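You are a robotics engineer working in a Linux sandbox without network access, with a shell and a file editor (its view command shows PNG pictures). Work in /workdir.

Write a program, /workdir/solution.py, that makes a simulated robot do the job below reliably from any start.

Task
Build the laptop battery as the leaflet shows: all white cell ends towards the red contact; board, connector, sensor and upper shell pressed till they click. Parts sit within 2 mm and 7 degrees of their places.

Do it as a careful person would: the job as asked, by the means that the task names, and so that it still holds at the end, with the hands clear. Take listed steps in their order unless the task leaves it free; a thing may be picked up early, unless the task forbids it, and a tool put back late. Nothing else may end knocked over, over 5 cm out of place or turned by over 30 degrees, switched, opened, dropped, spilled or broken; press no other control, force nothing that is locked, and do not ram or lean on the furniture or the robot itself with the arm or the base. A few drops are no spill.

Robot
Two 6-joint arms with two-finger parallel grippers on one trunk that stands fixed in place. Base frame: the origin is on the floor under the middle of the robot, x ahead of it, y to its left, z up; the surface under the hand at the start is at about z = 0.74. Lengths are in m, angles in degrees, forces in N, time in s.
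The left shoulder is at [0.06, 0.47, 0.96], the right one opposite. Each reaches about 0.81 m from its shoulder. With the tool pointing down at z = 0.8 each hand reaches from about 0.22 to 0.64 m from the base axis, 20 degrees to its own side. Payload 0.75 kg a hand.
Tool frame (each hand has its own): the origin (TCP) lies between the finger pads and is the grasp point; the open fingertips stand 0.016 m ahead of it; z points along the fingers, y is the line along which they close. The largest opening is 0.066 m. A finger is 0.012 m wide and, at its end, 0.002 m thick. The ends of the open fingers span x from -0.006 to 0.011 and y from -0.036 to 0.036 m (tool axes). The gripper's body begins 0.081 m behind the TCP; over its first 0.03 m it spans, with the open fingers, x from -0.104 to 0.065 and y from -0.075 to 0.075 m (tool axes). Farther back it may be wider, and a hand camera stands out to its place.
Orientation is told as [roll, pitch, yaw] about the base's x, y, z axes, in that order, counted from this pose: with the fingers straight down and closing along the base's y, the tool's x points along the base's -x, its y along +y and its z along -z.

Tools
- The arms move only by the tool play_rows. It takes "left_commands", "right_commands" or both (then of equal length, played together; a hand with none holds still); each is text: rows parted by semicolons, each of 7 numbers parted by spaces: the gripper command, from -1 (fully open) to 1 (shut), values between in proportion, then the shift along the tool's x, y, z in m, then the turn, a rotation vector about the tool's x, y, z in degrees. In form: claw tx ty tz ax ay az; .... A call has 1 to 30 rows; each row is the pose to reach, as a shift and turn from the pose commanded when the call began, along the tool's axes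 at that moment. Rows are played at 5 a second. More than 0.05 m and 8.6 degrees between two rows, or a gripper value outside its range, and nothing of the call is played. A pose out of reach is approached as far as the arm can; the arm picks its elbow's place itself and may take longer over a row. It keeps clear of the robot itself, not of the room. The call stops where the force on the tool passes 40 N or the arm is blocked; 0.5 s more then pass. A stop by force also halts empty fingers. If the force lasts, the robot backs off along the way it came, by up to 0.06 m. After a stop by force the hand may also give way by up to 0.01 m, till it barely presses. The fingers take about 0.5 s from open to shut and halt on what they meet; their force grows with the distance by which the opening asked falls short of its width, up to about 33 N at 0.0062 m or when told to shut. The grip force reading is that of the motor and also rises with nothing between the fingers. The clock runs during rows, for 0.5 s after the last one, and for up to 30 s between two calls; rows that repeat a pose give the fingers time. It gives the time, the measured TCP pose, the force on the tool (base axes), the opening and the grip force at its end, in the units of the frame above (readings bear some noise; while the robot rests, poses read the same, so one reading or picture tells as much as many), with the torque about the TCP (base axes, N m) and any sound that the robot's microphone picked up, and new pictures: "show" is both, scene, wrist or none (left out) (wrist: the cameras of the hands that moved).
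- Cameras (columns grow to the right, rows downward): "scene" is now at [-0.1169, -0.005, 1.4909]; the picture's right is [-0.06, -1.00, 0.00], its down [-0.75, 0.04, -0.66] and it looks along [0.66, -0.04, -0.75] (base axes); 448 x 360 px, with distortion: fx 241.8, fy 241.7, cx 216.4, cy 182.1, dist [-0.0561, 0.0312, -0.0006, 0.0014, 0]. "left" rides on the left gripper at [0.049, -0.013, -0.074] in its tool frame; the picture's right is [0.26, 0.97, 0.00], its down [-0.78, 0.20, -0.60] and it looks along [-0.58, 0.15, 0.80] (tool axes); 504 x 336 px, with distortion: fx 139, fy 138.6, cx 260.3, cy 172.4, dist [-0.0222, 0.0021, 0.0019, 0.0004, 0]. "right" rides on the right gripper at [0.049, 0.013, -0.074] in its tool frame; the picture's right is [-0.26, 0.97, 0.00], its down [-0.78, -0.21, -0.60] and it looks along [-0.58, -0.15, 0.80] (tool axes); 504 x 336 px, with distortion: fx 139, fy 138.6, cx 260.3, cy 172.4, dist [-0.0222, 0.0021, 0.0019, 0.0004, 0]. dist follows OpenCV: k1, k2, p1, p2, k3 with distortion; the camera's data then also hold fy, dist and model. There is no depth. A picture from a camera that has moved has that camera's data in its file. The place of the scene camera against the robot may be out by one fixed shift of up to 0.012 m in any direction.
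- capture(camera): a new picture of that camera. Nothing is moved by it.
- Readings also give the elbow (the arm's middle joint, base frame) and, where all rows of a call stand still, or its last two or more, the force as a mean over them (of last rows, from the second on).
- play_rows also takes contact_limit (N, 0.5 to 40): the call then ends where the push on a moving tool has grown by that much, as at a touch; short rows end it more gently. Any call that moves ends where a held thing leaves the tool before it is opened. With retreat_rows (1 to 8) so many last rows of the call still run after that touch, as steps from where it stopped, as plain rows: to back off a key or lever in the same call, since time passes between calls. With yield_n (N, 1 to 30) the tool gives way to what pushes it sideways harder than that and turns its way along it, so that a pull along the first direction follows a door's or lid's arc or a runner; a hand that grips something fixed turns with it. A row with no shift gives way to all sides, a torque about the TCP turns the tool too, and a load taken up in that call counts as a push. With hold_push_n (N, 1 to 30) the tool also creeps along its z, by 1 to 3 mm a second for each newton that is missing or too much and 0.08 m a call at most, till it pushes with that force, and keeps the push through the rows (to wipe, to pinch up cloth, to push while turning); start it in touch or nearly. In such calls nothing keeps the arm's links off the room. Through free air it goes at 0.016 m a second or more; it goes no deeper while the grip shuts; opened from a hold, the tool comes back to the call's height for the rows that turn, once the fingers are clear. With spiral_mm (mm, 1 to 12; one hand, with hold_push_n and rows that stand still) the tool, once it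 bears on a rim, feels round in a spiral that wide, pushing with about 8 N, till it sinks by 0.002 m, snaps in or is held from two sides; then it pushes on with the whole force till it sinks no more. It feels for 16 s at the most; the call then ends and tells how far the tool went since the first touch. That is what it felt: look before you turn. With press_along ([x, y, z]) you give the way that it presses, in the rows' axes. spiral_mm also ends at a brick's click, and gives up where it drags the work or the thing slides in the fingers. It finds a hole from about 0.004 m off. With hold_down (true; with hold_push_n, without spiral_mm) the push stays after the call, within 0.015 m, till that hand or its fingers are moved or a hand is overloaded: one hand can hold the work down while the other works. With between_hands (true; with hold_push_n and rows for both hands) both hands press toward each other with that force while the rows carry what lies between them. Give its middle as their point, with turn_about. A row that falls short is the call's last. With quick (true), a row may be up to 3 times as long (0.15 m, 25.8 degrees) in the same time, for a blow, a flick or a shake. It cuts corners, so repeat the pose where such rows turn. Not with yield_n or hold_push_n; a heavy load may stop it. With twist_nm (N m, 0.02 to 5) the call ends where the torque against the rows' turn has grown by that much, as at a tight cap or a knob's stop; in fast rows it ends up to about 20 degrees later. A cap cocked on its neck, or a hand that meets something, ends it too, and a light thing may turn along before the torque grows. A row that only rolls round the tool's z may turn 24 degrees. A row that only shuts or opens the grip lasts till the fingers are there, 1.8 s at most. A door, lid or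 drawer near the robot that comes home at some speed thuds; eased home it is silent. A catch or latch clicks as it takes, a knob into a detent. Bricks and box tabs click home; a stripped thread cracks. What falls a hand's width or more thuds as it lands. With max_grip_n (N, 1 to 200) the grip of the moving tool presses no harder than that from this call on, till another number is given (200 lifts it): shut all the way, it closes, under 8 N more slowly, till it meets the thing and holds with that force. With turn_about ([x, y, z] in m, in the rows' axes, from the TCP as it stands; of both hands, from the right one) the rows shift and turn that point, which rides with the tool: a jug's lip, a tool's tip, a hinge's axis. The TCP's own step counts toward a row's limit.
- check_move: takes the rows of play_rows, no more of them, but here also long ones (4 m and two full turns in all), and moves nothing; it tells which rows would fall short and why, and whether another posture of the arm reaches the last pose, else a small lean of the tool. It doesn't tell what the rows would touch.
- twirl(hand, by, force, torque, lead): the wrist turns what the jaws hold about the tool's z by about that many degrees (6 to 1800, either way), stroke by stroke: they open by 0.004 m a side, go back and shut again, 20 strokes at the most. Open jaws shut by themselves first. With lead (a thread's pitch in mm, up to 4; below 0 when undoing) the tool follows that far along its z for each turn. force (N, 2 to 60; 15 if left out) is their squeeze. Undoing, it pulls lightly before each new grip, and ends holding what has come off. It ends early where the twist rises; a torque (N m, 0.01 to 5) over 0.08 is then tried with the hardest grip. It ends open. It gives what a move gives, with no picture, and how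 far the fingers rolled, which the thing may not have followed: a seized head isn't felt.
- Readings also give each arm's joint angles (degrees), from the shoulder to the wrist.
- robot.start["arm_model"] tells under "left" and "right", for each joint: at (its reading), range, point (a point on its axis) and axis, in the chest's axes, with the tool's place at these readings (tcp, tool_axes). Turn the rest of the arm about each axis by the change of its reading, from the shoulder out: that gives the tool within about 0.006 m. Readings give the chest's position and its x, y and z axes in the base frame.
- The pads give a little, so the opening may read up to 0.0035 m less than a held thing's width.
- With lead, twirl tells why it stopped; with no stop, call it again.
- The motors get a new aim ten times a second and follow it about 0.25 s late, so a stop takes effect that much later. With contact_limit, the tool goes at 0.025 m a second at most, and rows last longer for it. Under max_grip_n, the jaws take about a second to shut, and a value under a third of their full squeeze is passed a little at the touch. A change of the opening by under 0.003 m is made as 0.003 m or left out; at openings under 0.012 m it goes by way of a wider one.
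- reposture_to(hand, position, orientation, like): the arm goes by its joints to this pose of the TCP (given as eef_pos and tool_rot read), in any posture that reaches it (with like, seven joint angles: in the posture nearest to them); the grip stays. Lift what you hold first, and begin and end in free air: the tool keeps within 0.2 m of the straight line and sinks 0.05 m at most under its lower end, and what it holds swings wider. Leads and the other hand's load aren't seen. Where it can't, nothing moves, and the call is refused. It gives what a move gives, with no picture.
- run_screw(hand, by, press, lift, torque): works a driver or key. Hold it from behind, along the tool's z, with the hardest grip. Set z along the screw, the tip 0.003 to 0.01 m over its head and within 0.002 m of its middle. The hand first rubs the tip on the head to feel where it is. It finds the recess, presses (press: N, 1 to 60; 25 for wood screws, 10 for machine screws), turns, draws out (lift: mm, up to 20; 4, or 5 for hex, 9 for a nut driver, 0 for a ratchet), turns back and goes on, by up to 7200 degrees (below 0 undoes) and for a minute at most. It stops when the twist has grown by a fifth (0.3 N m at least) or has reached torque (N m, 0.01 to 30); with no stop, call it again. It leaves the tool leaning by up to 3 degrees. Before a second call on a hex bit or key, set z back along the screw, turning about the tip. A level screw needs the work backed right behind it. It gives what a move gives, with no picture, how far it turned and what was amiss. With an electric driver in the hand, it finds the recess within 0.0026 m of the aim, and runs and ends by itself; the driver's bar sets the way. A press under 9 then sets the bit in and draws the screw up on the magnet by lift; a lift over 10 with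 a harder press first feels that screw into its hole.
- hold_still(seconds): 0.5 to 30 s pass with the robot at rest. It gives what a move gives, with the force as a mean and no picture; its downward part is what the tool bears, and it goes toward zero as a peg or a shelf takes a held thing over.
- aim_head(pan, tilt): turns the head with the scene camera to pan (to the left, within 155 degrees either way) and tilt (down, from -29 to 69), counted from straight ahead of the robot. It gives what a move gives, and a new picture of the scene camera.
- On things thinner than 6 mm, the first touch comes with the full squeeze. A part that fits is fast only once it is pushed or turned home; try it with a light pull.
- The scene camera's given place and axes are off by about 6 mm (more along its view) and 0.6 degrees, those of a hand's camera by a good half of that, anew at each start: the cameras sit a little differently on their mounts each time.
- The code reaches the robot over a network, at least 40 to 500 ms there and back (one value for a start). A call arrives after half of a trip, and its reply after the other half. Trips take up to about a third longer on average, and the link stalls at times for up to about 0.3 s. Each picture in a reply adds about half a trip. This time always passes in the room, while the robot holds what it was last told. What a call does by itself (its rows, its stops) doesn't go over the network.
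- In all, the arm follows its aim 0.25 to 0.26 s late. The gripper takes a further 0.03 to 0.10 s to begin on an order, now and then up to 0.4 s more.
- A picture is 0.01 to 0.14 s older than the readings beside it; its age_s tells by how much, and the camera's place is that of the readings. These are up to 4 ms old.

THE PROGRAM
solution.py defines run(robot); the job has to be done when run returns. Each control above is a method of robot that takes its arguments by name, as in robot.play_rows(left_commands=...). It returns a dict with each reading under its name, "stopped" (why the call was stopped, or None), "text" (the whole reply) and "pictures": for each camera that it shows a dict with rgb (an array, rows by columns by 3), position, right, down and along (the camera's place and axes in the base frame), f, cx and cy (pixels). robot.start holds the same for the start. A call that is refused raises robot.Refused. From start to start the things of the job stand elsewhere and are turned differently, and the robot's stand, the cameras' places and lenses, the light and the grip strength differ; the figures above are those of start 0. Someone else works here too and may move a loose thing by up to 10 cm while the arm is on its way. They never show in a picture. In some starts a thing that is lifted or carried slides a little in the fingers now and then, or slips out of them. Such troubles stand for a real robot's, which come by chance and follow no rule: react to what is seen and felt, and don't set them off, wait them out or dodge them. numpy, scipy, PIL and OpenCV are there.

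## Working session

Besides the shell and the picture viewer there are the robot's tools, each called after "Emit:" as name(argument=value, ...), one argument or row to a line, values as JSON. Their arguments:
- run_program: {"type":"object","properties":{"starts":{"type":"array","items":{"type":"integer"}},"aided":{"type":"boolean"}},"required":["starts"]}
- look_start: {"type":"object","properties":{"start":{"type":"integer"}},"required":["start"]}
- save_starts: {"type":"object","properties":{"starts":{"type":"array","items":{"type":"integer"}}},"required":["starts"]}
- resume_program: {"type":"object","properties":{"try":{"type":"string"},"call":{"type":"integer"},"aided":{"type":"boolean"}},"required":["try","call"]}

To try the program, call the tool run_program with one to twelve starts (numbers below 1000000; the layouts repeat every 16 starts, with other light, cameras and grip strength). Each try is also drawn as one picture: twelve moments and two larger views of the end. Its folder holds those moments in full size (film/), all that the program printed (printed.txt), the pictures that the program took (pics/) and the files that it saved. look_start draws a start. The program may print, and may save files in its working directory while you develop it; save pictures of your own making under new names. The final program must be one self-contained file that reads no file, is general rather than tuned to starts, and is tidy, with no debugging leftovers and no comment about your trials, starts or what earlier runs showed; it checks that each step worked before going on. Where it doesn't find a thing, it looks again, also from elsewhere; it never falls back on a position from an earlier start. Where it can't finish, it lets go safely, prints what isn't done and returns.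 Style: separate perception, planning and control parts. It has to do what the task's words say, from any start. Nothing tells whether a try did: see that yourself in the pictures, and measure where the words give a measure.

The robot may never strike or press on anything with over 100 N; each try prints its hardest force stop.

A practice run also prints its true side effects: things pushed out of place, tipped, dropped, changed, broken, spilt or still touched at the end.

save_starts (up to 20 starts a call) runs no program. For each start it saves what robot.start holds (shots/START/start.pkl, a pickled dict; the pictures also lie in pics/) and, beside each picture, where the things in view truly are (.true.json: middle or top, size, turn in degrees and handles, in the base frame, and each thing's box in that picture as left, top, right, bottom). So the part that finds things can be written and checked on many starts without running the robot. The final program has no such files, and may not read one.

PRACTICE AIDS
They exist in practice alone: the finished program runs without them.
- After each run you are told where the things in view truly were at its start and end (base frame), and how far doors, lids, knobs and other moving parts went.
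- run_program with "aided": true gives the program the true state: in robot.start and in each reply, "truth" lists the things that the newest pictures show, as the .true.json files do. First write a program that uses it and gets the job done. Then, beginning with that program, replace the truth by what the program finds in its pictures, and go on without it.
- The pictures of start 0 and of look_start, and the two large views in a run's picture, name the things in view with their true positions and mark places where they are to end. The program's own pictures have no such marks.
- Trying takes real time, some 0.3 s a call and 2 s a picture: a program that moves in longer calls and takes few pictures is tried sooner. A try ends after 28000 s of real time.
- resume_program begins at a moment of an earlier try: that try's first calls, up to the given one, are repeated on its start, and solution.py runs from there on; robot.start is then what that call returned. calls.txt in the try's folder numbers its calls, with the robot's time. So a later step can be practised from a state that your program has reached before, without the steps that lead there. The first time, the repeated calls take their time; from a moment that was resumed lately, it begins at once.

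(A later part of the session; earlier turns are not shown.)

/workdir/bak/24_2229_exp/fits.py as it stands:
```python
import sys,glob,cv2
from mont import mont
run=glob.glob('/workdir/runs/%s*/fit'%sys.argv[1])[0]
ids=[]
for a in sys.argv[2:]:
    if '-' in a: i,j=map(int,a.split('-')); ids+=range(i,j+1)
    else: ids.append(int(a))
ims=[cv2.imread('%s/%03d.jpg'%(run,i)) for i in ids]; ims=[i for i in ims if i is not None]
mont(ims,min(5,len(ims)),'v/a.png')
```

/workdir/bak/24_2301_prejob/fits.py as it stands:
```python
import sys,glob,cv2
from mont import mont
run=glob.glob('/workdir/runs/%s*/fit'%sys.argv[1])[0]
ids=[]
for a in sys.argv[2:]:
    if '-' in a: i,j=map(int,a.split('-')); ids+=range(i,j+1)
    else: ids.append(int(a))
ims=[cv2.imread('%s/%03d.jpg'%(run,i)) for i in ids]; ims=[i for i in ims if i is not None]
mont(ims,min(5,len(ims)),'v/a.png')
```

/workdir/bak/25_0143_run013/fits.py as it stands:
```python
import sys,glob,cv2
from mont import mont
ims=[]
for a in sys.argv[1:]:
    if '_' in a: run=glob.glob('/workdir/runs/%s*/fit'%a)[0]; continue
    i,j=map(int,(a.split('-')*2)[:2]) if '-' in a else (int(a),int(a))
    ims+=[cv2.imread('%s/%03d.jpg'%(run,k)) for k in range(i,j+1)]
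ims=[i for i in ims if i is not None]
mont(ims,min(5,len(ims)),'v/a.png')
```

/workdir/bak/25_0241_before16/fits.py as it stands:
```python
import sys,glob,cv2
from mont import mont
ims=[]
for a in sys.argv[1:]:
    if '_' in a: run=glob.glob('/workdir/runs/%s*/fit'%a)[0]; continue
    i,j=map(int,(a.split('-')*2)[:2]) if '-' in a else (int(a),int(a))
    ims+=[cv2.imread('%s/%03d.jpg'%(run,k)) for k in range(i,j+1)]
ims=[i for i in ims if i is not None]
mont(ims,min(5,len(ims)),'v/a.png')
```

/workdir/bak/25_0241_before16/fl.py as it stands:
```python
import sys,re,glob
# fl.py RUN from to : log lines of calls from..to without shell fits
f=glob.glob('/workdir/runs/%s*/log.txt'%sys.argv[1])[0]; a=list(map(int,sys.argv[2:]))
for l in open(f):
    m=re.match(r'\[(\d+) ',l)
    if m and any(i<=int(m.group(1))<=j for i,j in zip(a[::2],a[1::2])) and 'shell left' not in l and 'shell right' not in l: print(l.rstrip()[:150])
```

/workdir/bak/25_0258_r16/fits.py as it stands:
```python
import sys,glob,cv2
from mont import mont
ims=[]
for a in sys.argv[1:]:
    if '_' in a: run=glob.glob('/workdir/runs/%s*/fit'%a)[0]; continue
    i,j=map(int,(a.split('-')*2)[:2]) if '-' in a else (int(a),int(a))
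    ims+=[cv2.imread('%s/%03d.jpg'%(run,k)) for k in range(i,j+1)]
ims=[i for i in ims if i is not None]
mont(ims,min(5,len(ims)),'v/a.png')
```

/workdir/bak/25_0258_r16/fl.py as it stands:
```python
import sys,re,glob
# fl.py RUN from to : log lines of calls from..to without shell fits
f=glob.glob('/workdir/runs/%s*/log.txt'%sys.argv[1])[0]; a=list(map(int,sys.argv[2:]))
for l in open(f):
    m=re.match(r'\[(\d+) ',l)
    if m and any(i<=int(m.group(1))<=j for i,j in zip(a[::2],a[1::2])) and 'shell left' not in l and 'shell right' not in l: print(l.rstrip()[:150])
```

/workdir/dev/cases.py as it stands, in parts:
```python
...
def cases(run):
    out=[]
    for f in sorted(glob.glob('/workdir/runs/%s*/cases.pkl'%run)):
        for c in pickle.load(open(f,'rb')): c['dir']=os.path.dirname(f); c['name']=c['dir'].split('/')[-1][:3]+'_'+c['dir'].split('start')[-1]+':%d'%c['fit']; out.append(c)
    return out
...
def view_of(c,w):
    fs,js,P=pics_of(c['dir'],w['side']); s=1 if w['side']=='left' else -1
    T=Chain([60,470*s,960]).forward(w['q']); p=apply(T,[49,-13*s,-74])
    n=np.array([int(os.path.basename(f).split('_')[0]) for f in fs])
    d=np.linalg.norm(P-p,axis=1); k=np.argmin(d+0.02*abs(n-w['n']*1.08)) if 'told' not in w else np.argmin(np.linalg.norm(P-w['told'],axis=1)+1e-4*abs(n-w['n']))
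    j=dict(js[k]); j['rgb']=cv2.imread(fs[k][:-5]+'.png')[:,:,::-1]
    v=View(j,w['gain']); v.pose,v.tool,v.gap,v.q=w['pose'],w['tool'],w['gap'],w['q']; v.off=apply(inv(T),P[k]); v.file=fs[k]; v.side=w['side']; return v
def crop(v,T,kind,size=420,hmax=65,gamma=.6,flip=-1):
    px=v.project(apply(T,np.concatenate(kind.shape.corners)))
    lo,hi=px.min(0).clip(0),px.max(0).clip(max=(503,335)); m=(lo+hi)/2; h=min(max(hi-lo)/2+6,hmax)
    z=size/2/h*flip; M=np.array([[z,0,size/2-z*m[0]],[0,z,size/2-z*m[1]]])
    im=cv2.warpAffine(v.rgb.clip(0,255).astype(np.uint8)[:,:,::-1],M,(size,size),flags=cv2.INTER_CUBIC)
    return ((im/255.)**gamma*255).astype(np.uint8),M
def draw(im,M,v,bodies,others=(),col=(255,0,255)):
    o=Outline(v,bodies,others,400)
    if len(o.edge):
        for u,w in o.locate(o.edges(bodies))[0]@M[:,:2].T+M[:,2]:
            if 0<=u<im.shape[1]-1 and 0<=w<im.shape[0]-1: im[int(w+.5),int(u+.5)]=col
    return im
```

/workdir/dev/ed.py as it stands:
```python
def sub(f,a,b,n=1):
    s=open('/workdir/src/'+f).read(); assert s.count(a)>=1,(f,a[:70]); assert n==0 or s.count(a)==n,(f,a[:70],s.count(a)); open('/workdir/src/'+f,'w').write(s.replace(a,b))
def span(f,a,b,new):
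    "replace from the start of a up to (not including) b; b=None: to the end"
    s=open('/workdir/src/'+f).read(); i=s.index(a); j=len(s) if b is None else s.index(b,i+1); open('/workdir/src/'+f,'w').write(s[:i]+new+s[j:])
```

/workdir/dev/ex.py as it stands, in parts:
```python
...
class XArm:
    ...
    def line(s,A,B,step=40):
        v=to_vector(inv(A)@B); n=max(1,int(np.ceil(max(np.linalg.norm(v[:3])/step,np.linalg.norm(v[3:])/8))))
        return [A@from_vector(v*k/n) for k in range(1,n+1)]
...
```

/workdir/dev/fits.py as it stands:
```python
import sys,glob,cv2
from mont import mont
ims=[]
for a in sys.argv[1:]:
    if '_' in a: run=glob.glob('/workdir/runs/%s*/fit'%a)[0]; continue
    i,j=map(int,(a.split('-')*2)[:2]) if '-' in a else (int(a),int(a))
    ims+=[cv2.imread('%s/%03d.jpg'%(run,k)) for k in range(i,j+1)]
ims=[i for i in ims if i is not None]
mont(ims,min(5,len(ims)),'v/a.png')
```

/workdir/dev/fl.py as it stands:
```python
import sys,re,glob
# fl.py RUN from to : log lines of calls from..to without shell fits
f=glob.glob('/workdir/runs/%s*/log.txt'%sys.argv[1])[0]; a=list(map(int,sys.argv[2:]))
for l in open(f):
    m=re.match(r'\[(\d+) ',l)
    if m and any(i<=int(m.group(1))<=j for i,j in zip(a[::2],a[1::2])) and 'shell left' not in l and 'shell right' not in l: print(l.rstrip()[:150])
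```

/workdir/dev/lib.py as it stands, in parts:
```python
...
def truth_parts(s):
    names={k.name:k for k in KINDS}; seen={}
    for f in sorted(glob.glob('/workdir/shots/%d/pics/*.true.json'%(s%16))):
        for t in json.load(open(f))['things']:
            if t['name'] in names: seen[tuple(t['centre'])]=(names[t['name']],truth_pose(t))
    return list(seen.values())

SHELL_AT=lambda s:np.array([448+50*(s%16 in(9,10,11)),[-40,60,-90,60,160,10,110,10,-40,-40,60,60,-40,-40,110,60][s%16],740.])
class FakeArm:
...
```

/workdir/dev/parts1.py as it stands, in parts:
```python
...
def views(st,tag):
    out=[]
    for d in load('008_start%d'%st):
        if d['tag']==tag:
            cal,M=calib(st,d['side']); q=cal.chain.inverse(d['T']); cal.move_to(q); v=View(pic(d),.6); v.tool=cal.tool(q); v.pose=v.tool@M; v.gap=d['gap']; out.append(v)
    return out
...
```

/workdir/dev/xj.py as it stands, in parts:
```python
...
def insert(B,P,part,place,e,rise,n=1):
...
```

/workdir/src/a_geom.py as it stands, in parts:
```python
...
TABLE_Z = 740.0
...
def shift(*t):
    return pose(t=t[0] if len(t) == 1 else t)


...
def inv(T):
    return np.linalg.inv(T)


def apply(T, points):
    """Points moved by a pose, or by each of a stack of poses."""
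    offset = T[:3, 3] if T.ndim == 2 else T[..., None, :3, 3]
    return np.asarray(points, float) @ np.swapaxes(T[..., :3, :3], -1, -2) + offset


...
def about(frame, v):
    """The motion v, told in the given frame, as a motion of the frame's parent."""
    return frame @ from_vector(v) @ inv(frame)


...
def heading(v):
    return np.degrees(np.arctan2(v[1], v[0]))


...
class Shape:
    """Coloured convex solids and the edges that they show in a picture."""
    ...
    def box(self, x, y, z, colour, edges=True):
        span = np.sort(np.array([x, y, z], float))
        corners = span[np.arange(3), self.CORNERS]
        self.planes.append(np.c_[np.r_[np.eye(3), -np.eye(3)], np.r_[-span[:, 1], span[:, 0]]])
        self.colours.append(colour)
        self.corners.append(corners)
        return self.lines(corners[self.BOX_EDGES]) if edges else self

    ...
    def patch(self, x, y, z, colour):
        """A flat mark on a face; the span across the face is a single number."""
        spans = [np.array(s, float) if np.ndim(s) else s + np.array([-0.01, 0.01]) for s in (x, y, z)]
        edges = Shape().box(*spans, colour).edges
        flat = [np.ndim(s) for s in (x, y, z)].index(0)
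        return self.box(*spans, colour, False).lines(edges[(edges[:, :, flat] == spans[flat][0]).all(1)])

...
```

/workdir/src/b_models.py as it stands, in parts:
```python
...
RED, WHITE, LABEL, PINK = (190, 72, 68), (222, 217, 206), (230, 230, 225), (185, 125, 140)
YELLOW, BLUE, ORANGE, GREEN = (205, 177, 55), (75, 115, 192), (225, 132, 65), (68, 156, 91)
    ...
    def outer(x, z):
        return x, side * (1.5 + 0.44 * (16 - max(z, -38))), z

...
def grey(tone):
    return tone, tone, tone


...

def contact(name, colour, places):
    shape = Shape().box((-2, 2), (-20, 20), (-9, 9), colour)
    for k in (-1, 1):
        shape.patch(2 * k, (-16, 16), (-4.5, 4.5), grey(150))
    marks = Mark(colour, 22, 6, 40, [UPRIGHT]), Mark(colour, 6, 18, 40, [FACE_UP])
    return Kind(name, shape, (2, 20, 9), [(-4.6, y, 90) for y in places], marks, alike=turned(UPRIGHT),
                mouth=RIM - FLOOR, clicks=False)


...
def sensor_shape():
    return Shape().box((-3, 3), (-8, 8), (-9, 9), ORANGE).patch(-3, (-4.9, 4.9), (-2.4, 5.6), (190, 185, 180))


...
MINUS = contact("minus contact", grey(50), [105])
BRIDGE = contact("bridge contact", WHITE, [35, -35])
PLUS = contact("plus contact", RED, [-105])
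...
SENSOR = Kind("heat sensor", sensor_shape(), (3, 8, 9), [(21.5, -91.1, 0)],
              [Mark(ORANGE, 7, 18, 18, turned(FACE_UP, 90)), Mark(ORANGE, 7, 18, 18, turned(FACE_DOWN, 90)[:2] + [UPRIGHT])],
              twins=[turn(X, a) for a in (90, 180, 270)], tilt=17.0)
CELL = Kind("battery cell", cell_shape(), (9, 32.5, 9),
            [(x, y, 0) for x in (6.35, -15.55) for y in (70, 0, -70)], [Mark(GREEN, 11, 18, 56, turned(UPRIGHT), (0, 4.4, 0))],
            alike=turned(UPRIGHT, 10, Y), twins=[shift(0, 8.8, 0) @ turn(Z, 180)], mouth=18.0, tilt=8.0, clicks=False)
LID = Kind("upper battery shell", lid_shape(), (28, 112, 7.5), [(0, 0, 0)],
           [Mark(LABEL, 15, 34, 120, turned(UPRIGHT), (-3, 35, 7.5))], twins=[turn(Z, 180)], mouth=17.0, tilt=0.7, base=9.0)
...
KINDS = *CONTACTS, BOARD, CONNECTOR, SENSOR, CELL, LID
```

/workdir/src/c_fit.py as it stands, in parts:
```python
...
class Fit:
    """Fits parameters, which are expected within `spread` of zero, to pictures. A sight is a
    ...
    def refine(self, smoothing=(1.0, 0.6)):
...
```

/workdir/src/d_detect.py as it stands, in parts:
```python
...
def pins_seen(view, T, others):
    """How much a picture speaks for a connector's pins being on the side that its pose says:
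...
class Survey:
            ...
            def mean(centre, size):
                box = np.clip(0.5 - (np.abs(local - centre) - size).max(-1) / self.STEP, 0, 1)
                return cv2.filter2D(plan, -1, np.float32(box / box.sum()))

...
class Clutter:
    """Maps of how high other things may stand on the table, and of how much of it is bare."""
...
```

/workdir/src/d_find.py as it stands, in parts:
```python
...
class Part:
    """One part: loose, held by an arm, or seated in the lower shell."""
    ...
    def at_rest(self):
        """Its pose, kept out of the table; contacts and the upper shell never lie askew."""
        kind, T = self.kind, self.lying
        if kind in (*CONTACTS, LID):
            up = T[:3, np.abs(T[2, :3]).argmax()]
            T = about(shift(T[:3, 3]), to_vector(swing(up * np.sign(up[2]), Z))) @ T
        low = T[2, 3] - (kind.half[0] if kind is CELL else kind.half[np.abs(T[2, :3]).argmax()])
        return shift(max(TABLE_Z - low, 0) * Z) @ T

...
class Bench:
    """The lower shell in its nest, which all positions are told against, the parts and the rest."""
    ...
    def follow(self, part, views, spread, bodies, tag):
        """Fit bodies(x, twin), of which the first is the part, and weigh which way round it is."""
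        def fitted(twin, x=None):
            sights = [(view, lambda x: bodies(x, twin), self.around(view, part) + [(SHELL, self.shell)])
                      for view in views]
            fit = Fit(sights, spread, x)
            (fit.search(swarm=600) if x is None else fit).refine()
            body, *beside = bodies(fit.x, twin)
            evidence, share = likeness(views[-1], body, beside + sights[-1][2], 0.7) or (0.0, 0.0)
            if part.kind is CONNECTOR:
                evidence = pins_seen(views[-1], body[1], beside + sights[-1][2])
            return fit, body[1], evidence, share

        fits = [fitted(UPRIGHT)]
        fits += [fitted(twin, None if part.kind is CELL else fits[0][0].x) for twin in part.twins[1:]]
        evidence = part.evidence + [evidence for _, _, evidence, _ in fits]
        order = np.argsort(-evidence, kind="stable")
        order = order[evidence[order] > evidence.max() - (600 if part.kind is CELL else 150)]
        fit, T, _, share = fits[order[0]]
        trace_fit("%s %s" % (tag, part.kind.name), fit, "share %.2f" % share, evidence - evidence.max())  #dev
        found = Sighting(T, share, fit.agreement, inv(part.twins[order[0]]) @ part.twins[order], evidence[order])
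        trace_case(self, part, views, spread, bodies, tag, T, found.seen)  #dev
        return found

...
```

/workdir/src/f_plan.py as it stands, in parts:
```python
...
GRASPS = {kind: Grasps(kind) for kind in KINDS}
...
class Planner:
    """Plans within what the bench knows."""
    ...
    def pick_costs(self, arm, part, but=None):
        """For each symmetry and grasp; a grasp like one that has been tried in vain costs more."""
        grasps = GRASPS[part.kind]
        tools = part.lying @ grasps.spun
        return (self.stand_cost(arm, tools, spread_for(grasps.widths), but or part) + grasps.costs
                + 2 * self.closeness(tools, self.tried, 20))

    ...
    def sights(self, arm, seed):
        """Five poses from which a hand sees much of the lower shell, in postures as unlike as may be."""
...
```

```bash
cd /workdir; cat > dev/slip1.py <<'E'
from cases import *
for run in sys.argv[1:]:
  C=[c for c in cases(run) if c['true']]
  prev=None
  for c in C:
    if c['tag']=='held':
        tool=c['views'][-1]['tool']; tr=apply(inv(tool),c['true']['at']); est=apply(inv(tool),c['T'][:3,3])
        if prev is not None and prev[0]==(c['dir'],c['kind'],c['views'][-1]['side']) and np.linalg.norm(tr-prev[1])>2.2:
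            print(c['name'],KINDS[c['kind']].name,'moved in hand',tr-prev[1],'err after',est-tr,'err before',prev[2]-prev[1],'tilt',prev[3],c['true']['tilt'],'spread',c['spread'][0])
        prev=((c['dir'],c['kind'],c['views'][-1]['side']),tr,est,c['true']['tilt'])
    else: prev=None
E
dev/py dev/slip1.py 014 015 016; python3 dev/fl.py 016_start54 315 345 | cut -c1-200
```

```text
014_35:73 plus contact moved in hand [-2.35  0.21 -0.08] err after [ 0.83  0.99 -0.54] err before [-1.21  1.49 -0.51] tilt 0 11 spread 1.5
014_35:93 connector moved in hand [ 1.71 -2.19 -0.56] err after [-1.1   0.88  0.37] err before [ 0.68 -1.26 -0.08] tilt 91 65 spread 1.5
014_35:116 heat sensor moved in hand [-1.38 -2.25  0.03] err after [ 0.12  1.04 -0.93] err before [-1.42 -1.22 -0.53] tilt 90 93 spread 1.5
014_38:32 bridge contact moved in hand [ 1.09 -0.02 -2.22] err after [-0.11  0.6   0.93] err before [ 0.49  0.51 -1.26] tilt 0 9 spread 1.5
014_38:48 bridge contact moved in hand [-2.24 -0.11 -1.7 ] err after [ 0.22 -0.18 -0.49] err before [-1.39 -0.09 -2.27] tilt 1 11 spread 1.5
014_38:120 connector moved in hand [-0.35 -0.45 -2.39] err after [-0.37  0.38  4.33] err before [-0.78 -0.07  2.  ] tilt 10 10 spread 0.5
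014_39:15 minus contact moved in hand [3.06 0.87 1.84] err after [-1.69 -0.05 -1.53] err before [1.63 0.88 0.02] tilt 0 1 spread 1.5
014_39:31 bridge contact moved in hand [0.35 2.62 1.93] err after [-0.59 -0.8  -0.57] err before [-0.18  1.73  0.98] tilt 1 1 spread 1.5
014_40:15 minus contact moved in hand [-1.63 -1.65  0.51] err after [0.18 1.   0.75] err before [-1.23 -0.51  1.28] tilt 1 1 spread 1.5
014_40:32 bridge contact moved in hand [-1.47 -1.69 -0.32] err after [ 0.57  0.39 -0.96] err before [-1.25 -1.24 -1.18] tilt 0 10 spread 1.5
014_40:130 connector moved in hand [ 0.46 -0.65 -3.49] err after [-0.71  0.54  3.85] err before [-0.17 -0.07  0.45] tilt 12 12 spread 0.5
014_40:132 connector moved in hand [-0.99  0.55  2.69] err after [0.32 0.03 1.11] err before [-0.71  0.54  3.85] tilt 12 12 spread 0.5
014_41:89 control board moved in hand [ 0.34  2.28 -0.78] err after [ 0.16 -0.1   3.94] err before [0.52 2.21 3.23] tilt 64 3 spread 1.5
014_41:99 control board moved in hand [0.9  1.48 2.08] err after [-1.33 -0.1  -1.76] err before [-0.18  1.26  0.39] tilt 4 1 spread 0.5
014_41:101 control board moved in hand [-0.75 -0.52 -2.1 ] err after [-0.67  0.39  0.26] err before [-1.33 -0.1  -1.76] tilt 1 1 spread 0.5
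014_41:107 connector moved in hand [ 1.77 -1.15  1.51] err after [-1.34  1.12  1.  ] err before [ 0.85 -0.13  1.93] tilt 90 63 spread 1.5
014_41:153 connector moved in hand [ 3.09 -1.97 -5.15] err after [-2.96  1.36  4.18] err before [ 0.21 -0.69 -1.01] tilt 12 9 spread 0.5
014_41:155 connector moved in hand [-3.67  1.19  4.43] err after [ 0.7   0.19 -0.25] err before [-2.96  1.36  4.18] tilt 9 2 spread 0.5
014_41:168 connector moved in hand [-2.41 -0.15 -0.73] err after [ 1.84  0.29 -2.14] err before [-0.71  0.08 -2.99] tilt 15 3 spread 0.5
014_42:134 connector moved in hand [2.03 0.32 1.45] err after [-1.26 -0.25 -0.6 ] err before [ 0.13 -0.22  0.65] tilt 10 152 spread 0.5
014_42:136 connector moved in hand [ 0.26 -0.37 -2.2 ] err after [-1.54  0.07  1.61] err before [-1.26 -0.25 -0.6 ] tilt 152 25 spread 0.5
014_45:15 minus contact moved in hand [-0.07 -2.21  4.65] err after [-0.47  1.59 -3.32] err before [-0.83 -0.47  0.71] tilt 1 4 spread 1.5
014_45:32 bridge contact moved in hand [-1.32 -2.54  0.26] err after [ 0.97  0.73 -0.98] err before [-0.47 -1.6  -0.52] tilt 1 10 spread 1.5
014_45:70 control board moved in hand [-0.65  0.74  1.98] err after [-0.12 -0.55 -0.9 ] err before [-0.75  0.34  1.19] tilt 104 63 spread 1.5
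014_45:89 connector moved in hand [-0.06  4.34  0.63] err after [ 1.03 -1.61 -0.39] err before [1.02 2.77 0.15] tilt 98 25 spread 1.5
016_48:51 minus contact moved in hand [-0.08 -0.45 -2.23] err after [ 1.34 -1.15  3.13] err before [ 1.06 -1.53  0.88] tilt 10 11 spread 0.5
016_48:72 bridge contact moved in hand [ 0.41 -1.37  4.06] err after [ 0.06  0.42 -4.1 ] err before [ 0.91 -0.85 -0.07] tilt 0 10 spread 1.5
016_50:73 control board moved in hand [0.03 0.86 3.98] err after [-1.21 -0.02 -0.36] err before [-0.52  1.15  0.98] tilt 89 87 spread 1.5
016_50:77 control board moved in hand [-0.28 -2.37  0.36] err after [0.06 0.8  1.58] err before [-0.31 -1.58  1.55] tilt 87 53 spread 1.5
016_54:42 bridge contact moved in hand [ 0.33 -1.27 -2.03] err after [ 0.31  0.27 -1.59] err before [ 3.11 -0.79 -3.37] tilt 1 10 spread 1.5
016_54:104 connector moved in hand [-3.   -0.3  -0.61] err after [1.08 1.29 2.34] err before [-1.93  1.14  1.88] tilt 93 42 spread 1.5
016_54:210 battery cell moved in hand [ 1.22 -1.17  1.66] err after [ 3.64  0.64 -1.84] err before [ 2.23 -0.24  0.36] tilt 137 135 spread 1.5
016_54:219 upper battery shell moved in hand [ 0.72 -0.47  2.21] err after [-1.16 -0.11 -1.51] err before [-0.43 -0.61  0.56] tilt 0 1 spread 1.5
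016_57:23 minus contact moved in hand [-1.54  0.38  1.56] err after [ 0.65  0.47 -1.02] err before [-1.7   0.91  0.89] tilt 0 9 spread 1.5
016_57:33 bridge contact moved in hand [-1.82 -1.56 -1.04] err after [ 0.45  0.58 -0.41] err before [-1.31 -1.22 -1.21] tilt 0 1 spread 1.5
016_57:146 heat sensor moved in hand [ 2.06 -2.39 -2.74] err after [ 0.13  1.45 -1.74] err before [ 2.24 -0.95 -4.89] tilt 89 89 spread 1.5
016_57:207 battery cell moved in hand [-1.26 -0.13 -1.91] err after [-1.98  0.46  2.34] err before [-3.09 -0.    0.39] tilt 3 25 spread 1.5
016_57:241 upper battery shell moved in hand [-1.85  1.15 -2.63] err after [ 0.52 -1.43  0.49] err before [-0.62 -0.25 -0.15] tilt 1 2 spread 0.5
016_57:243 upper battery shell moved in hand [-1.94 -1.8  -4.65] err after [ 0.58 -0.48  2.02] err before [ 0.52 -1.43  0.49] tilt 2 2 spread 0.5
016_57:245 upper battery shell moved in hand [-1.37 -1.02 -2.04] err after [ 0.68 -0.27  1.97] err before [ 0.58 -0.48  2.02] tilt 2 1 spread 0.5
[315 721] hover toe 12.8 heel 18.7 back 2.4 across 1.3
[316 723] dip toe 7.5 heel 13.4 back 2.8 across 1.0 wanted 1.7
[318 726]   pins side 1 facing 0.84 shown 57 period 4.8 swing 0.109 share 0.73
[318 726]  fit 117 held connector agr 0.13 len 111 [-0.0 -0.0 -0.0 0.1 -0.4 -0.0] share -0.22 [0.0]
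[318 726]    truth held err [-0.7 1.0 -1.5] tool [-1.2 0.7 1.2] start off 1.9 tilt 8 UNSEEN
[322 731] hover toe 12.2 heel 18.1 back 2.7 across -0.2
[323 733] dip toe 2.5 heel 8.3 back 2.3 across -0.1 wanted 1.7
[324 735] slide toe 2.2 heel 7.9 back -0.4 across 0.1
[325 736] heel toe 2.7 heel 6.1 back -0.3 across 0.4
[326 738] level toe 4.2 heel 4.1 back -0.4 across 0.4
[327 739]   pins side 1 facing 0.84 shown 57 period 4.8 swing 0.082 share 0.55
[327 739]  fit 119 held connector agr 0.07 len 86 [-0.1 0.0 -0.0 -0.0 0.1 0.0] share -0.40 [0.0]
[327 739]    truth held err [-0.5 1.1 -1.3] tool [-1.1 0.5 1.3] start off 1.7 tilt 1 UNSEEN
[327 739] down toe 2.6 heel 2.7 back -0.1 across 0.0
[329 742] SOUND ['heard: snap']
[332 746]   pins side 1 facing 0.84 shown 57 period 4.8 swing 0.086 share 0.57
[332 746]  fit 121 held connector agr 0.08 len 82 [-0.0 0.0 -0.0 -0.1 0.1 0.0] share -0.42 [0.0]
[332 746]    truth held err [-0.6 1.2 -1.5] tool [-1.2 0.7 1.4] start off 2.0 tilt 2 UNSEEN
[332 746] down toe -1.5 heel -1.5 back -0.2 across -0.1
[336 754]   pins side 1 facing 0.90 shown 57 period 4.2 swing 0.066 share 0.55
[336 754]  fit 123 lying connector agr 0.30 len 107 [0.3 -0.4 -1.0 0.4 0.3 0.0] share 0.18 [0.0]
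[336 754]    truth lying err [-0.2 0.5 0.1] tool [-0.5 0.2 -0.1] start off 1.5 tilt 2
[336 754] review connector [0.3 -0.4 -0.1 0.3 -0.4 0.2] True True
[336 754] === STEP 6 heat sensor cpu 86
[336 754] plan heat sensor 5.2 (right,False) (left,True) [497.5 -190.0 743.0]
[338 764]  fit 124 lying heat sensor agr 0.51 len 152 [4.2 -1.5 4.5 -1.0 0.9 4.9] share 0.80 [0.0 -55.3 -35.3 -52.7]
[338 764]    truth lying err [0.7 -0.5 4.5] tool [1.7 0.1 -4.3] start off 3.6 tilt 90
[339 766]  fit 125 lying heat sensor agr 0.50 len 346 [0.2 0.3 -0.7 -0.2 0.0 0.4] share 0.26 [0.0 -83.3 -135.3 -134.5]
[339 766]    truth lying err [1.0 -0.3 3.8] tool [1.6 -0.1 -3.6] start off 4.6 tilt 90
```

```bash
cd /workdir; grep -n "fit 14[5-9]\|fit 15[0-9]\|fit 16[0-9]" -A1 runs/016_start54/log.txt | grep -v "^--" | cut -c1-190 | head -40; awk '/STEP 7/,/STEP 8/' runs/016_start54/log.txt | grep -v "fit \|truth" | cut -c1-150 | head -50; cat runs/016_start54/printed.txt | head -30; dev/py dev/fits.py 016_start54 149 151 153 155
```

```text
428:[426 951]  fit 145 shell left agr 0.33 len 2461 [-0.7 1.4 -0.1 0.3 -0.6 0.3]
429:[426 951]  fit 146 lying heat sensor agr 0.38 len 101 [-0.2 0.1 -0.4 -0.1 -0.1 0.0] share 0.48 [0.0]
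430-[426 951]    truth lying err [0.3 0.0 -1.4] tool [0.3 0.3 1.3] start off 1.1 tilt 0 
434:[427 956]  fit 147 lying battery cell agr 0.37 len 228 [3.5 -2.5 -3.6 -5.3 -4.1 2.6] share 0.92 [0.0 -286.1]
435-[427 956]    truth lying err [0.6 -0.6 -3.6] tool [-0.8 0.2 3.6] start off 3.5 tilt 0 
436:[428 958]  fit 148 lying battery cell agr 0.31 len 504 [0.0 -0.1 -3.1 0.4 0.4 -0.0] share 0.76 [0.0]
437-[428 958]    truth lying err [0.6 -0.6 -3.1] tool [-0.5 0.1 3.2] start off 0.8 tilt 0 
440:[435 968]  fit 149 held battery cell agr 0.36 len 283 [1.1 0.1 0.6 0.4 4.8 0.1] share 0.65 [0.0]
441-[435 968]    truth held err [0.1 -0.0 -1.0] tool [0.1 0.0 1.0] start off 0.9 tilt 1 
443:[436 972]  fit 150 shell left agr 0.39 len 1705 [-1.2 1.0 0.0 0.3 -0.3 -0.3]
444:[436 972]  fit 151 held battery cell agr 0.31 len 270 [-2.8 0.1 1.6 -0.1 3.9 -0.6] share 0.77 [0.0]
445-[436 972]    truth held err [1.8 -4.2 -2.8] tool [-4.3 1.4 2.9] start off 2.3 tilt 14 
447:[437 974]  fit 152 shell left agr 0.32 len 1612 [-0.5 0.2 0.0 -0.3 -0.6 0.1]
448:[437 974]  fit 153 held battery cell agr 0.30 len 271 [-0.8 0.1 0.7 -0.1 0.5 -0.4] share 0.73 [0.0]
449-[437 974]    truth held err [1.8 -4.9 -3.5] tool [-4.8 1.3 3.9] start off 5.2 tilt 12 
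450:[438 977]  fit 154 shell left agr 0.30 len 1852 [0.6 0.4 0.3 -0.2 -0.2 -0.0]
451:[438 977]  fit 155 held battery cell agr 0.23 len 268 [-0.1 0.1 -0.1 0.1 0.5 0.0] share 0.69 [0.0]
452-[438 977]    truth held err [1.7 -4.7 -3.5] tool [-4.5 1.3 3.9] start off 6.0 tilt 12 
456:[443 986]  fit 156 shell left agr 0.34 len 1843 [-0.1 -0.1 -0.1 -0.5 -0.6 0.0]
457:[443 986]  fit 157 held battery cell agr 0.19 len 268 [-0.2 0.0 0.0 -0.1 0.4 -0.3] share 0.75 [0.0]
458-[443 986]    truth held err [1.5 -5.4 -3.3] tool [-5.3 1.1 3.7] start off 6.4 tilt 12 
462:[451 999]  fit 158 shell left agr 0.32 len 1886 [-0.3 0.2 -0.1 -0.2 -0.5 0.0]
463:[451 999]  fit 159 held battery cell agr 0.22 len 277 [-0.2 0.1 -0.1 0.1 0.5 -0.1] share 0.72 [0.0]
464-[451 999]    truth held err [1.8 -5.5 -3.2] tool [-5.3 1.5 3.7] start off 6.5 tilt 11 
468:[458 1010]  fit 160 shell left agr 0.39 len 1989 [0.4 -0.2 0.2 -0.3 -0.4 0.0]
469:[458 1010]  fit 161 held battery cell agr 0.18 len 279 [0.0 0.0 -0.0 0.0 0.2 -0.0] share 0.70 [0.0]
470-[458 1010]    truth held err [1.6 -5.1 -3.7] tool [-4.9 1.2 4.2] start off 6.5 tilt 11 
474:[464 1020]  fit 162 shell left agr 0.36 len 1862 [0.4 -0.4 -0.2 -0.0 -0.5 -0.1]
475:[464 1020]  fit 163 held battery cell agr 0.26 len 271 [0.1 -0.0 0.0 0.0 -0.2 0.0] share 0.74 [0.0]
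476-[464 1020]    truth held err [1.7 -4.9 -3.4] tool [-4.7 1.3 3.9] start off 6.3 tilt 11 
480:[472 1033]  fit 164 shell left agr 0.36 len 1819 [0.0 0.3 -0.3 -0.1 -0.4 0.0]
481:[472 1033]  fit 165 held battery cell agr 0.24 len 269 [-0.0 -0.0 0.0 0.0 -0.1 0.0] share 0.73 [0.0]
482-[472 1033]    truth held err [1.1 -4.7 -3.9] tool [-4.4 0.6 4.2] start off 6.1 tilt 11 
486:[477 1042]  fit 166 shell left agr 0.35 len 1828 [-0.2 0.1 0.4 -0.2 -0.5 -0.1]
487:[477 1042]  fit 167 held battery cell agr 0.25 len 271 [-0.0 0.0 -0.0 0.1 0.3 -0.0] share 0.73 [0.0]
488-[477 1042]    truth held err [1.0 -4.8 -3.2] tool [-4.6 0.6 3.6] start off 5.9 tilt 12 
494:[486 1058]  fit 168 shell left agr 0.32 len 2140 [-0.2 1.1 -0.1 -0.2 -1.1 0.4]
495:[486 1058]  fit 169 lying battery cell agr 0.30 len 192 [0.6 0.4 -0.9 0.8 -0.4 0.8] share 0.73 [0.0]
496-[486 1058]    truth lying err [0.9 0.4 0.1] tool [0.4 0.9 -0.0] start off 1.1 tilt 5 
[426 951] === STEP 7 battery cell cpu 98
[426 951] plan battery cell 1.3 (left,False) [300.1 113.9 749.0]
[433 964] at the grasp left [-0.6 1.0 -0.2]
[434 966] gap 16.7 of 18.0
[435 968] plan battery cell 0.9 (left,False) [302.1 112.0 772.0]
[436 972] plan battery cell 0.9 (left,False) [454.8 173.8 791.2]
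[439 979] hover toe 20.8 heel 30.2 back 1.9 across -0.1
[440 981] dip toe 8.8 heel 17.6 back 1.8 across -0.9 wanted 9.0
[441 983] slide toe 9.5 heel 18.2 back -4.3 across -3.8
[447 992] hover toe 19.8 heel 28.8 back 3.3 across -1.6
[448 994] dip toe 8.3 heel 17.0 back 1.6 across 1.6 wanted 9.0
[449 996] slide toe 10.3 heel 18.8 back -4.9 across -1.7
[454 1003] hover toe 21.4 heel 30.6 back 2.7 across 0.7
[455 1005] dip toe 8.1 heel 17.1 back 3.4 across 1.0 wanted 9.0
[456 1007] slide toe 9.1 heel 17.3 back -6.5 across 0.2
[460 1013] hover toe 21.0 heel 30.1 back 3.1 across -0.7
[461 1016] dip toe 10.0 heel 18.8 back 0.4 across 1.7 wanted 9.0
[462 1017] slide toe 9.9 heel 18.4 back -5.4 across -0.9
[468 1026] hover toe 21.6 heel 30.3 back 1.2 across 0.9
[469 1028] dip toe 9.9 heel 18.8 back 3.0 across 0.7 wanted 9.0
[470 1030] slide toe 10.7 heel 19.4 back -4.9 across -1.8
[473 1035] hover toe 22.1 heel 30.9 back 2.2 across 1.1
[474 1037] dip toe 8.6 heel 17.6 back 2.3 across 0.3 wanted 9.0
[475 1039] slide toe 10.7 heel 19.3 back -5.0 across -0.7
[478 1044] hover toe 20.8 heel 30.0 back 3.3 across -1.0
[479 1046] dip toe 8.3 heel 17.4 back 4.7 across -1.0 wanted 9.0
[480 1048] slide toe 9.0 heel 17.5 back -3.7 across -2.4
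[481 1049] heel toe 8.3 heel 13.6 back -2.6 across -2.2
[482 1051] level toe 7.4 heel 7.6 back -1.8 across -1.0
[486 1058] review battery cell [1.0 0.4 -0.4 0.1 0.4 0.5] False True
[486 1058] === STEP 8 battery cell cpu 107
The battery is built.
```

View /workdir/v/a.png

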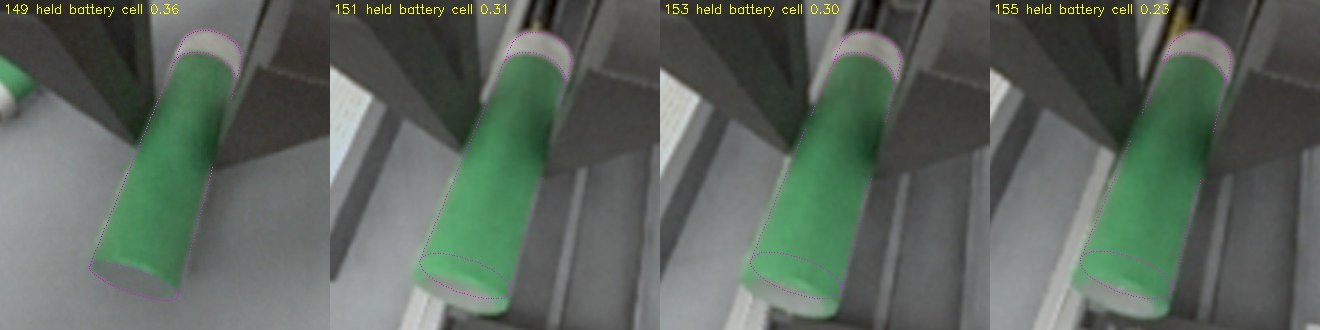

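```bash
cd /workdir; python3 - <<'E'
import sys; sys.path.insert(0,'dev')
from ed import *
sub('d_find.py','''                evidence = pins_seen(views[-1], body[1], beside + sights[-1][2])
''','''                evidence = pins_seen(views[-1], body[1], beside + sights[-1][2])
            elif part.kind is CELL:
                evidence = 600 * fit.agreement + 120 * share
''')
sub('d_find.py','''(600 if part.kind is CELL else 150)''','150')
E
sed -i 's/m<60/m<25/' dev/cell2.py; dev/py dev/cell2.py
cat > dev/z1.py <<'E'
from cases import *
C=[c for r in ('014','016') for c in cases(r) if c['true']]
rows=[]
for a,b in zip(C,C[1:]):
    if a['tag']=='lying' and b['tag']=='held' and a['kind']==b['kind'] and len(a['views'])==2 and a['dir']==b['dir']:
        k=KINDS[a['kind']]; tool=b['views'][-1]['tool']
        e1=a['T'][:3,3]-a['true']['at']; e2=b['T'][:3,3]-b['true']['at']; d=(b['T'][:3,3]-b['start'][:3,3])
        rows.append((k.name[:8],a['name'],e1[2],e2[2],d[2],np.degrees(np.arccos(-tool[2,2])),a['T'][0,3]))
for n in sorted({r[0] for r in rows}):
    R=np.array([r[2:] for r in rows if r[0]==n]); print(n,len(R),'mean',R.mean(0)[:3],'sd',R.std(0)[:3],'corr lying/held err %.2f'%np.corrcoef(R[:,0],R[:,1])[0,1],'corr lying err/held shift %.2f'%np.corrcoef(R[:,0].clip(max=0),R[:,2])[0,1])
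for r in rows:
    if r[2]<-2 or r[2]>2.5: print(r[0],r[1],np.array(r[2:]))
E
dev/py dev/z1.py
```

```text
016_50:136 held old err 2.1 | ok     1 agr 0.34 sh 0.72 err 1.9 | ok     1 agr 0.34 sh 0.72 err 1.9
016_50:170 lying old err 8.7 | ok    75 agr 0.46 sh 0.91 err 3.8 | ok    69 agr 0.44 sh 0.90 err 2.7
016_50:172 lying old err 20.5 | BAD    7 agr 0.19 sh 0.31 err 20.5 | ok    86 agr 0.28 sh 0.65 err 27.7
016_57:199 lying old err 8.2 | ok   119 agr 0.27 sh 0.88 err 3.4 | ok   120 agr 0.27 sh 0.88 err 3.6
016_57:206 held old err 3.1 | BAD    9 agr 0.20 sh 0.69 err 12.1 | BAD    9 agr 0.20 sh 0.69 err 12.1
016_57:222 held old err 5.7 | ok    83 agr 0.28 sh 0.71 err 4.5 | ok    83 agr 0.28 sh 0.71 err 4.5
016_57:223 held old err 4.2 | ok    24 agr 0.24 sh 0.74 err 3.2 | ok    24 agr 0.24 sh 0.74 err 3.2
69 median err,margin [  1.61 106.4    1.56 101.97]
battery  17 mean [ 0.15  0.15 -0.39] sd [1.56 1.26 0.54] corr lying/held err 0.81 corr lying err/held shift 0.46
bridge c 50 mean [ 1.6   1.04 -0.15] sd [0.95 0.87 0.31] corr lying/held err 0.85 corr lying err/held shift -0.23
connecto 13 mean [ 0.04 -0.25 -0.31] sd [1.23 1.38 0.51] corr lying/held err 0.94 corr lying err/held shift 0.62
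control  15 mean [-0.76 -0.39  0.24] sd [1.59 0.97 1.14] corr lying/held err 0.78 corr lying err/held shift 0.61
heat sen 9 mean [ 3.66  1.91 -0.76] sd [1.13 1.3  0.76] corr lying/held err 0.70 corr lying err/held shift nan
minus co 28 mean [ 0.42 -0.04 -0.37] sd [1.06 0.74 0.26] corr lying/held err 0.67 corr lying err/held shift -0.09
plus con 16 mean [ 0.24 -0.33 -0.24] sd [0.73 0.61 0.33] corr lying/held err 0.59 corr lying err/held shift -0.24
upper ba 4 mean [-0.2  -0.66 -0.73] sd [0.64 0.13 0.48] corr lying/held err 0.42 corr lying err/held shift 0.88
control  014_34:81 [ -2.03  -1.36  -0.47  12.27 295.19]
control  014_34:93 [ -3.7   -1.14  -1.15  10.41 462.52]
control  014_34:105 [ -4.2   -2.2   -1.24   9.91 462.2 ]
bridge c 014_35:36 [  2.64   2.2   -0.08   0.07 290.18]
heat sen 014_35:114 [  4.54   0.47   1.32   3.16 289.24]
bridge c 014_36:53 [  3.11   2.66  -0.37   0.5  290.37]
heat sen 014_37:127 [  2.6    0.94  -1.16   1.52 385.15]
minus co 014_38:13 [  2.66   1.69  -0.33  10.13 355.8 ]
bridge c 014_38:45 [  2.79   2.26  -0.22   0.28 296.59]
bridge c 014_40:46 [  3.06   1.93  -0.39   0.22 487.67]
connecto 014_41:161 [  3.04   3.27  -0.36   0.29 523.27]
bridge c 014_42:39 [  3.58   2.62  -0.27   0.19 390.63]
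minus co 014_44:18 [  2.97   1.87  -0.48   0.16 345.49]
minus co 016_48:46 [ -2.25   0.29  -0.29  10.48 431.78]
heat sen 016_50:111 [  3.23   1.56  -0.99   2.2  292.95]
bridge c 016_54:32 [  2.74   1.55  -0.58   0.31 416.66]
bridge c 016_54:39 [  4.12   3.35  -0.53   0.26 285.11]
heat sen 016_54:125 [  3.8    2.07  -1.02  10.   501.96]
heat sen 016_54:128 [  4.12   2.52  -1.33   9.54 453.83]
heat sen 016_54:133 [  4.57   2.31  -1.23   0.54 282.22]
battery  016_54:148 [ -3.1   -1.04  -0.65   5.84 303.6 ]
heat sen 016_57:144 [  5.68   5.12  -0.91  11.29 386.43]
battery  016_57:221 [  3.84   3.94  -0.4   33.3  644.83]
numpy/lib/_function_base_impl.py:3065: RuntimeWarning: invalid value encountered in divide
  c /= stddev[:, None]
numpy/lib/_function_base_impl.py:3066: RuntimeWarning: invalid value encountered in divide
  c /= stddev[None, :]
```

```bash
cd /workdir; cat > dev/sens1.py <<'E'
from cases import *
C=[c for r in ('014','016') for c in cases(r) if KINDS[c['kind']] is SENSOR and c['true']]
print(C[0]['true'])
ims=[]
for c in C:
    if c['tag']=='lying' and len(c['views'])==2 or c['tag']=='held' and len(ims)%2:
        v=view_of(c,c['views'][-1]); im,M=crop(v,c['T'],SENSOR,260,gamma=.8); draw(im,M,v,[(SENSOR.shape,c['T'])],v.hand)
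        cv2.putText(im,'%s %s'%(c['name'],c['tag']),(3,13),0,.42,(0,255,255),1); ims.append(im)
ims=ims[:20]
while len(ims)%5: ims.append(ims[0]*0)
cv2.imwrite('/workdir/v/a.png',np.vstack([np.hstack(ims[i:i+5]) for i in range(0,len(ims),5)]))
E
dev/py dev/sens1.py
```

```text
{'name': 'heat sensor', 'centre': [0.294, -0.217, 0.743], 'size': [0.016, 0.006, 0.018], 'yaw': -175.0, 'tilt': 90, 'foot_top_z': [0.74, 0.746], 'at': array([ 284., -204.,  743.])}
```

View /workdir/v/a.png

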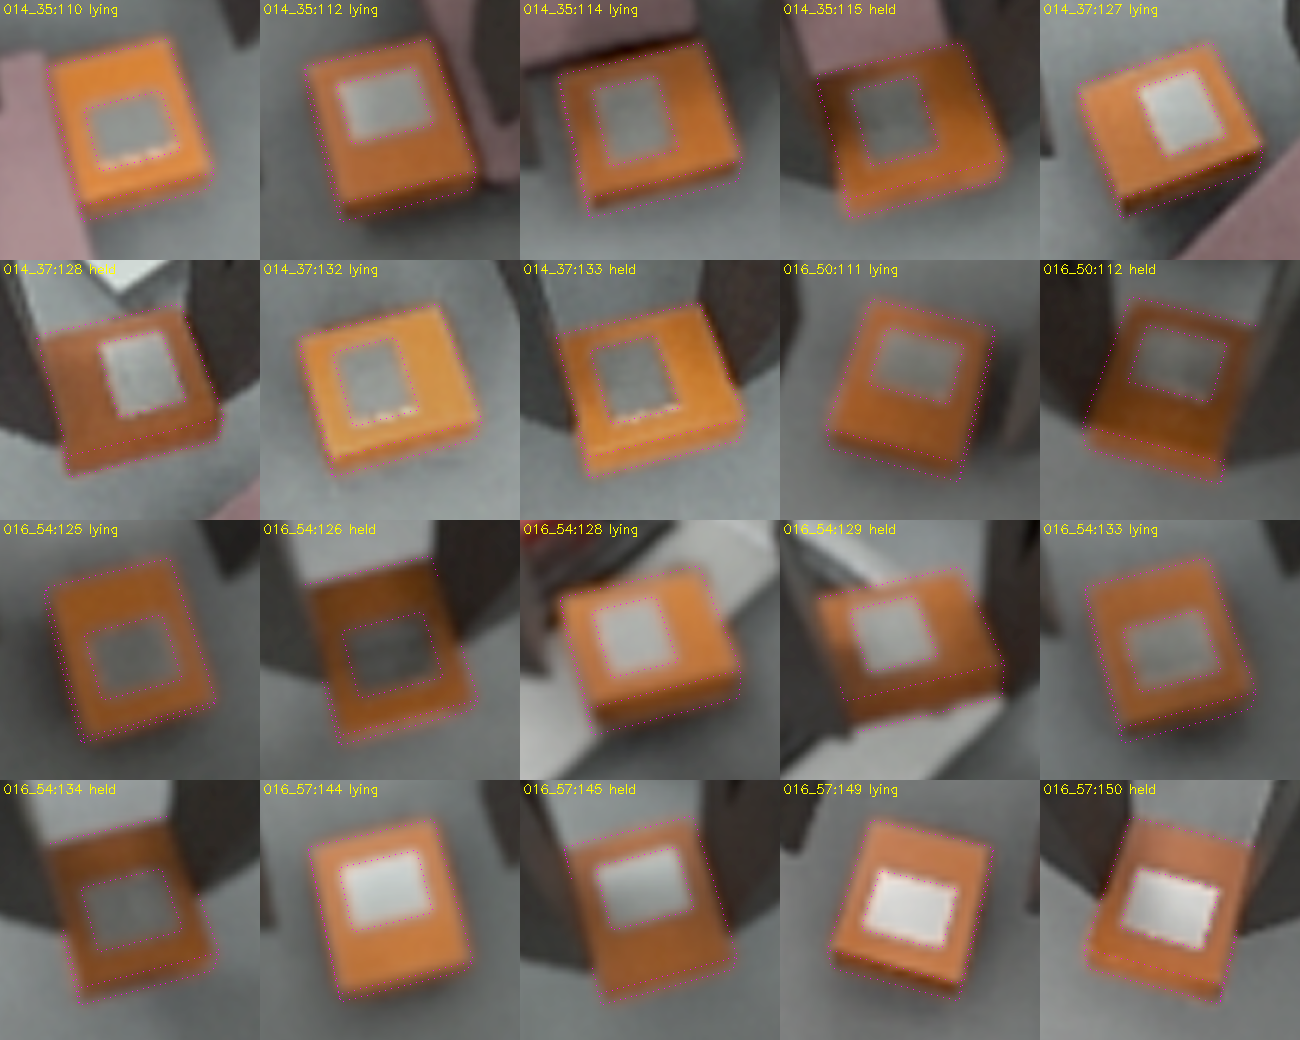

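```bash
cd /workdir; cat > dev/bloom1.py <<'E'
from cases import *
from multiprocessing import Pool
CC=[c for r in ('014','016') for c in cases(r) if c['true']]
def shp(kind,m,pm):
    if kind is SENSOR: return Shape().box((-3-m,3+m),(-8-m,8+m),(-9-m,9+m),ORANGE).patch(-3-m-pm,(-4.9-m,4.9+m),(-2.4-m,5.6+m),(190,185,180))
    col={BRIDGE:WHITE,PLUS:RED}[kind]; s=Shape().box((-2-m,2+m),(-20-m,20+m),(-9-m,9+m),col)
    for k in(-1,1): s.patch((2+m+pm)*k,(-16,16),(-4.5,4.5),grey(150))
    return s
def one(a):
    i,m,pm=a; c=CC[i]; kind=KINDS[c['kind']]; V=[view_of(c,w) for w in c['views']]; S=shp(kind,m,pm); s=c['T']
    f=Fit([(v,lambda x:[(S,about(shift(s[:3,3]),x)@s)],v.hand) for v in V],[3,3,4,1.5,1.5,2]).refine((1.0,0.6,0.6))
    return (about(shift(s[:3,3]),f.x)@s)[2,3]-c['true']['at'][2],f.agreement
for kind in SENSOR,BRIDGE:
    I=[i for i,c in enumerate(CC) if KINDS[c['kind']] is kind and c['tag']=='lying' and len(c['views'])==2 and abs(c['T'][2,3]-c['true']['at'][2])<7][:24]
    for m,pm in (0,0),(0.1,0),(0.2,0),(0.3,0),(0.1,0.4),(0.2,0.4):
        with Pool(2) as P: R=np.array(P.map(one,[(i,m,pm) for i in I]))
        print(kind.name,m,pm,len(I),R.mean(0),R.std(0))
E
dev/py dev/bloom1.py
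```

```text
heat sensor 0 0 11 [3.65 0.5 ] [1.07 0.04]
heat sensor 0.1 0 11 [2.6 0.5] [1.04 0.04]
heat sensor 0.2 0 11 [1.55 0.49] [1.03 0.04]
heat sensor 0.3 0 11 [0.51 0.49] [1.04 0.04]
heat sensor 0.1 0.4 11 [2.46 0.49] [1.06 0.04]
heat sensor 0.2 0.4 11 [1.41 0.49] [1.05 0.04]
bridge contact 0 0 24 [0.94 0.41] [2.82 0.08]
bridge contact 0.1 0 24 [-0.02  0.41] [2.83 0.08]
bridge contact 0.2 0 24 [-0.99  0.42] [2.82 0.09]
bridge contact 0.3 0 24 [-1.98  0.43] [2.91 0.09]
bridge contact 0.1 0.4 24 [-0.59  0.35] [2.68 0.07]
bridge contact 0.2 0.4 24 [-1.51  0.35] [2.59 0.06]
```

```bash
cd /workdir; python3 - <<'E'
import sys; sys.path.insert(0,'dev')
from ed import *
sub('b_models.py','''def contact(name, colour, places):
    shape = Shape().box((-2, 2), (-20, 20), (-9, 9), colour)
    for k in (-1, 1):
        shape.patch(2 * k, (-16, 16), (-4.5, 4.5), grey(150))
''','''def contact(name, colour, places, glare=0.0):
    """Bright things look a little larger than they are, by their glare."""
    shape = Shape().box(*np.outer(np.add((2, 20, 9), glare), (-1, 1)), colour)
    for k in (-1, 1):
        shape.patch((2 + glare) * k, (-16, 16), (-4.5, 4.5), grey(150))
''')
sub('b_models.py','WHITE, [35, -35])','WHITE, [35, -35], 0.13)')
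sub('b_models.py','''Shape().box((-3, 3), (-8, 8), (-9, 9), ORANGE).patch(-3, (-4.9, 4.9), (-2.4, 5.6), (190, 185, 180))''','''Shape().box((-3.3, 3.3), (-8.3, 8.3), (-9.3, 9.3), ORANGE).patch(-3.3, (-5.2, 5.2), (-2.7, 5.9), (190, 185, 180))''')
sub('d_find.py','''        """Its pose, kept out of the table; contacts and the upper shell never lie askew."""''','''        """Its pose, no deeper in the table than a hand may be out; contacts and the upper shell never lie askew."""''')
sub('d_find.py','max(TABLE_Z - low, 0)','max(TABLE_Z - 1.3 - low, 0)')
E
cat > dev/roll1.py <<'E'
from lib import *
for s in range(16):
    B=Bench(); B.shell=shift(SHELL_AT(s)); B.parts=[Part(k,T) for k,T in truth_parts(s)]
    B.clutter=Clutter(np.zeros((100,200),np.float32),np.pad(np.ones((85,110)),((10,5),(45,45))))
    arms=[FakeArm('left'),FakeArm('right')]; P=Planner(B,arms); line=[]
    B.parts=[p for p in B.parts if p.kind in(CELL,LID)]
    for p in B.parts:
        if p.kind is not CELL: continue
        g=GRASPS[CELL]; tools=p.lying@g.spun; roll=np.degrees(np.arcsin(abs(tools[...,2,1]))); best=[]
        for a in arms:
            c=P.pick_costs(a,p); ok=np.isfinite(c)
            best.append(roll[ok].min() if ok.any() else 99)
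        if min(best)>5: line.append('(%d,%d yaw %d: L%d R%d)'%(*p.lying[:2,3],heading(p.lying[:3,1]),*best))
    print(s,sum(p.kind is CELL for p in B.parts),' '.join(line))
E
dev/py dev/roll1.py
```

```text
0 6 (659,77 yaw 86: L30 R99)
1 6 (652,174 yaw 76: L19 R99)
2 6 (628,-53 yaw 92: L99 R19)
3 6 
4 6 (583,48 yaw 73: L19 R10)
5 6 (638,151 yaw 58: L19 R99)
6 6 
7 6 
8 6 
9 6 (662,82 yaw -174: L10 R99)
10 6 
11 6 (710,329 yaw -84: L20 R99)
12 6 (673,179 yaw 22: L10 R99)
13 6 
14 6 
15 6 
```

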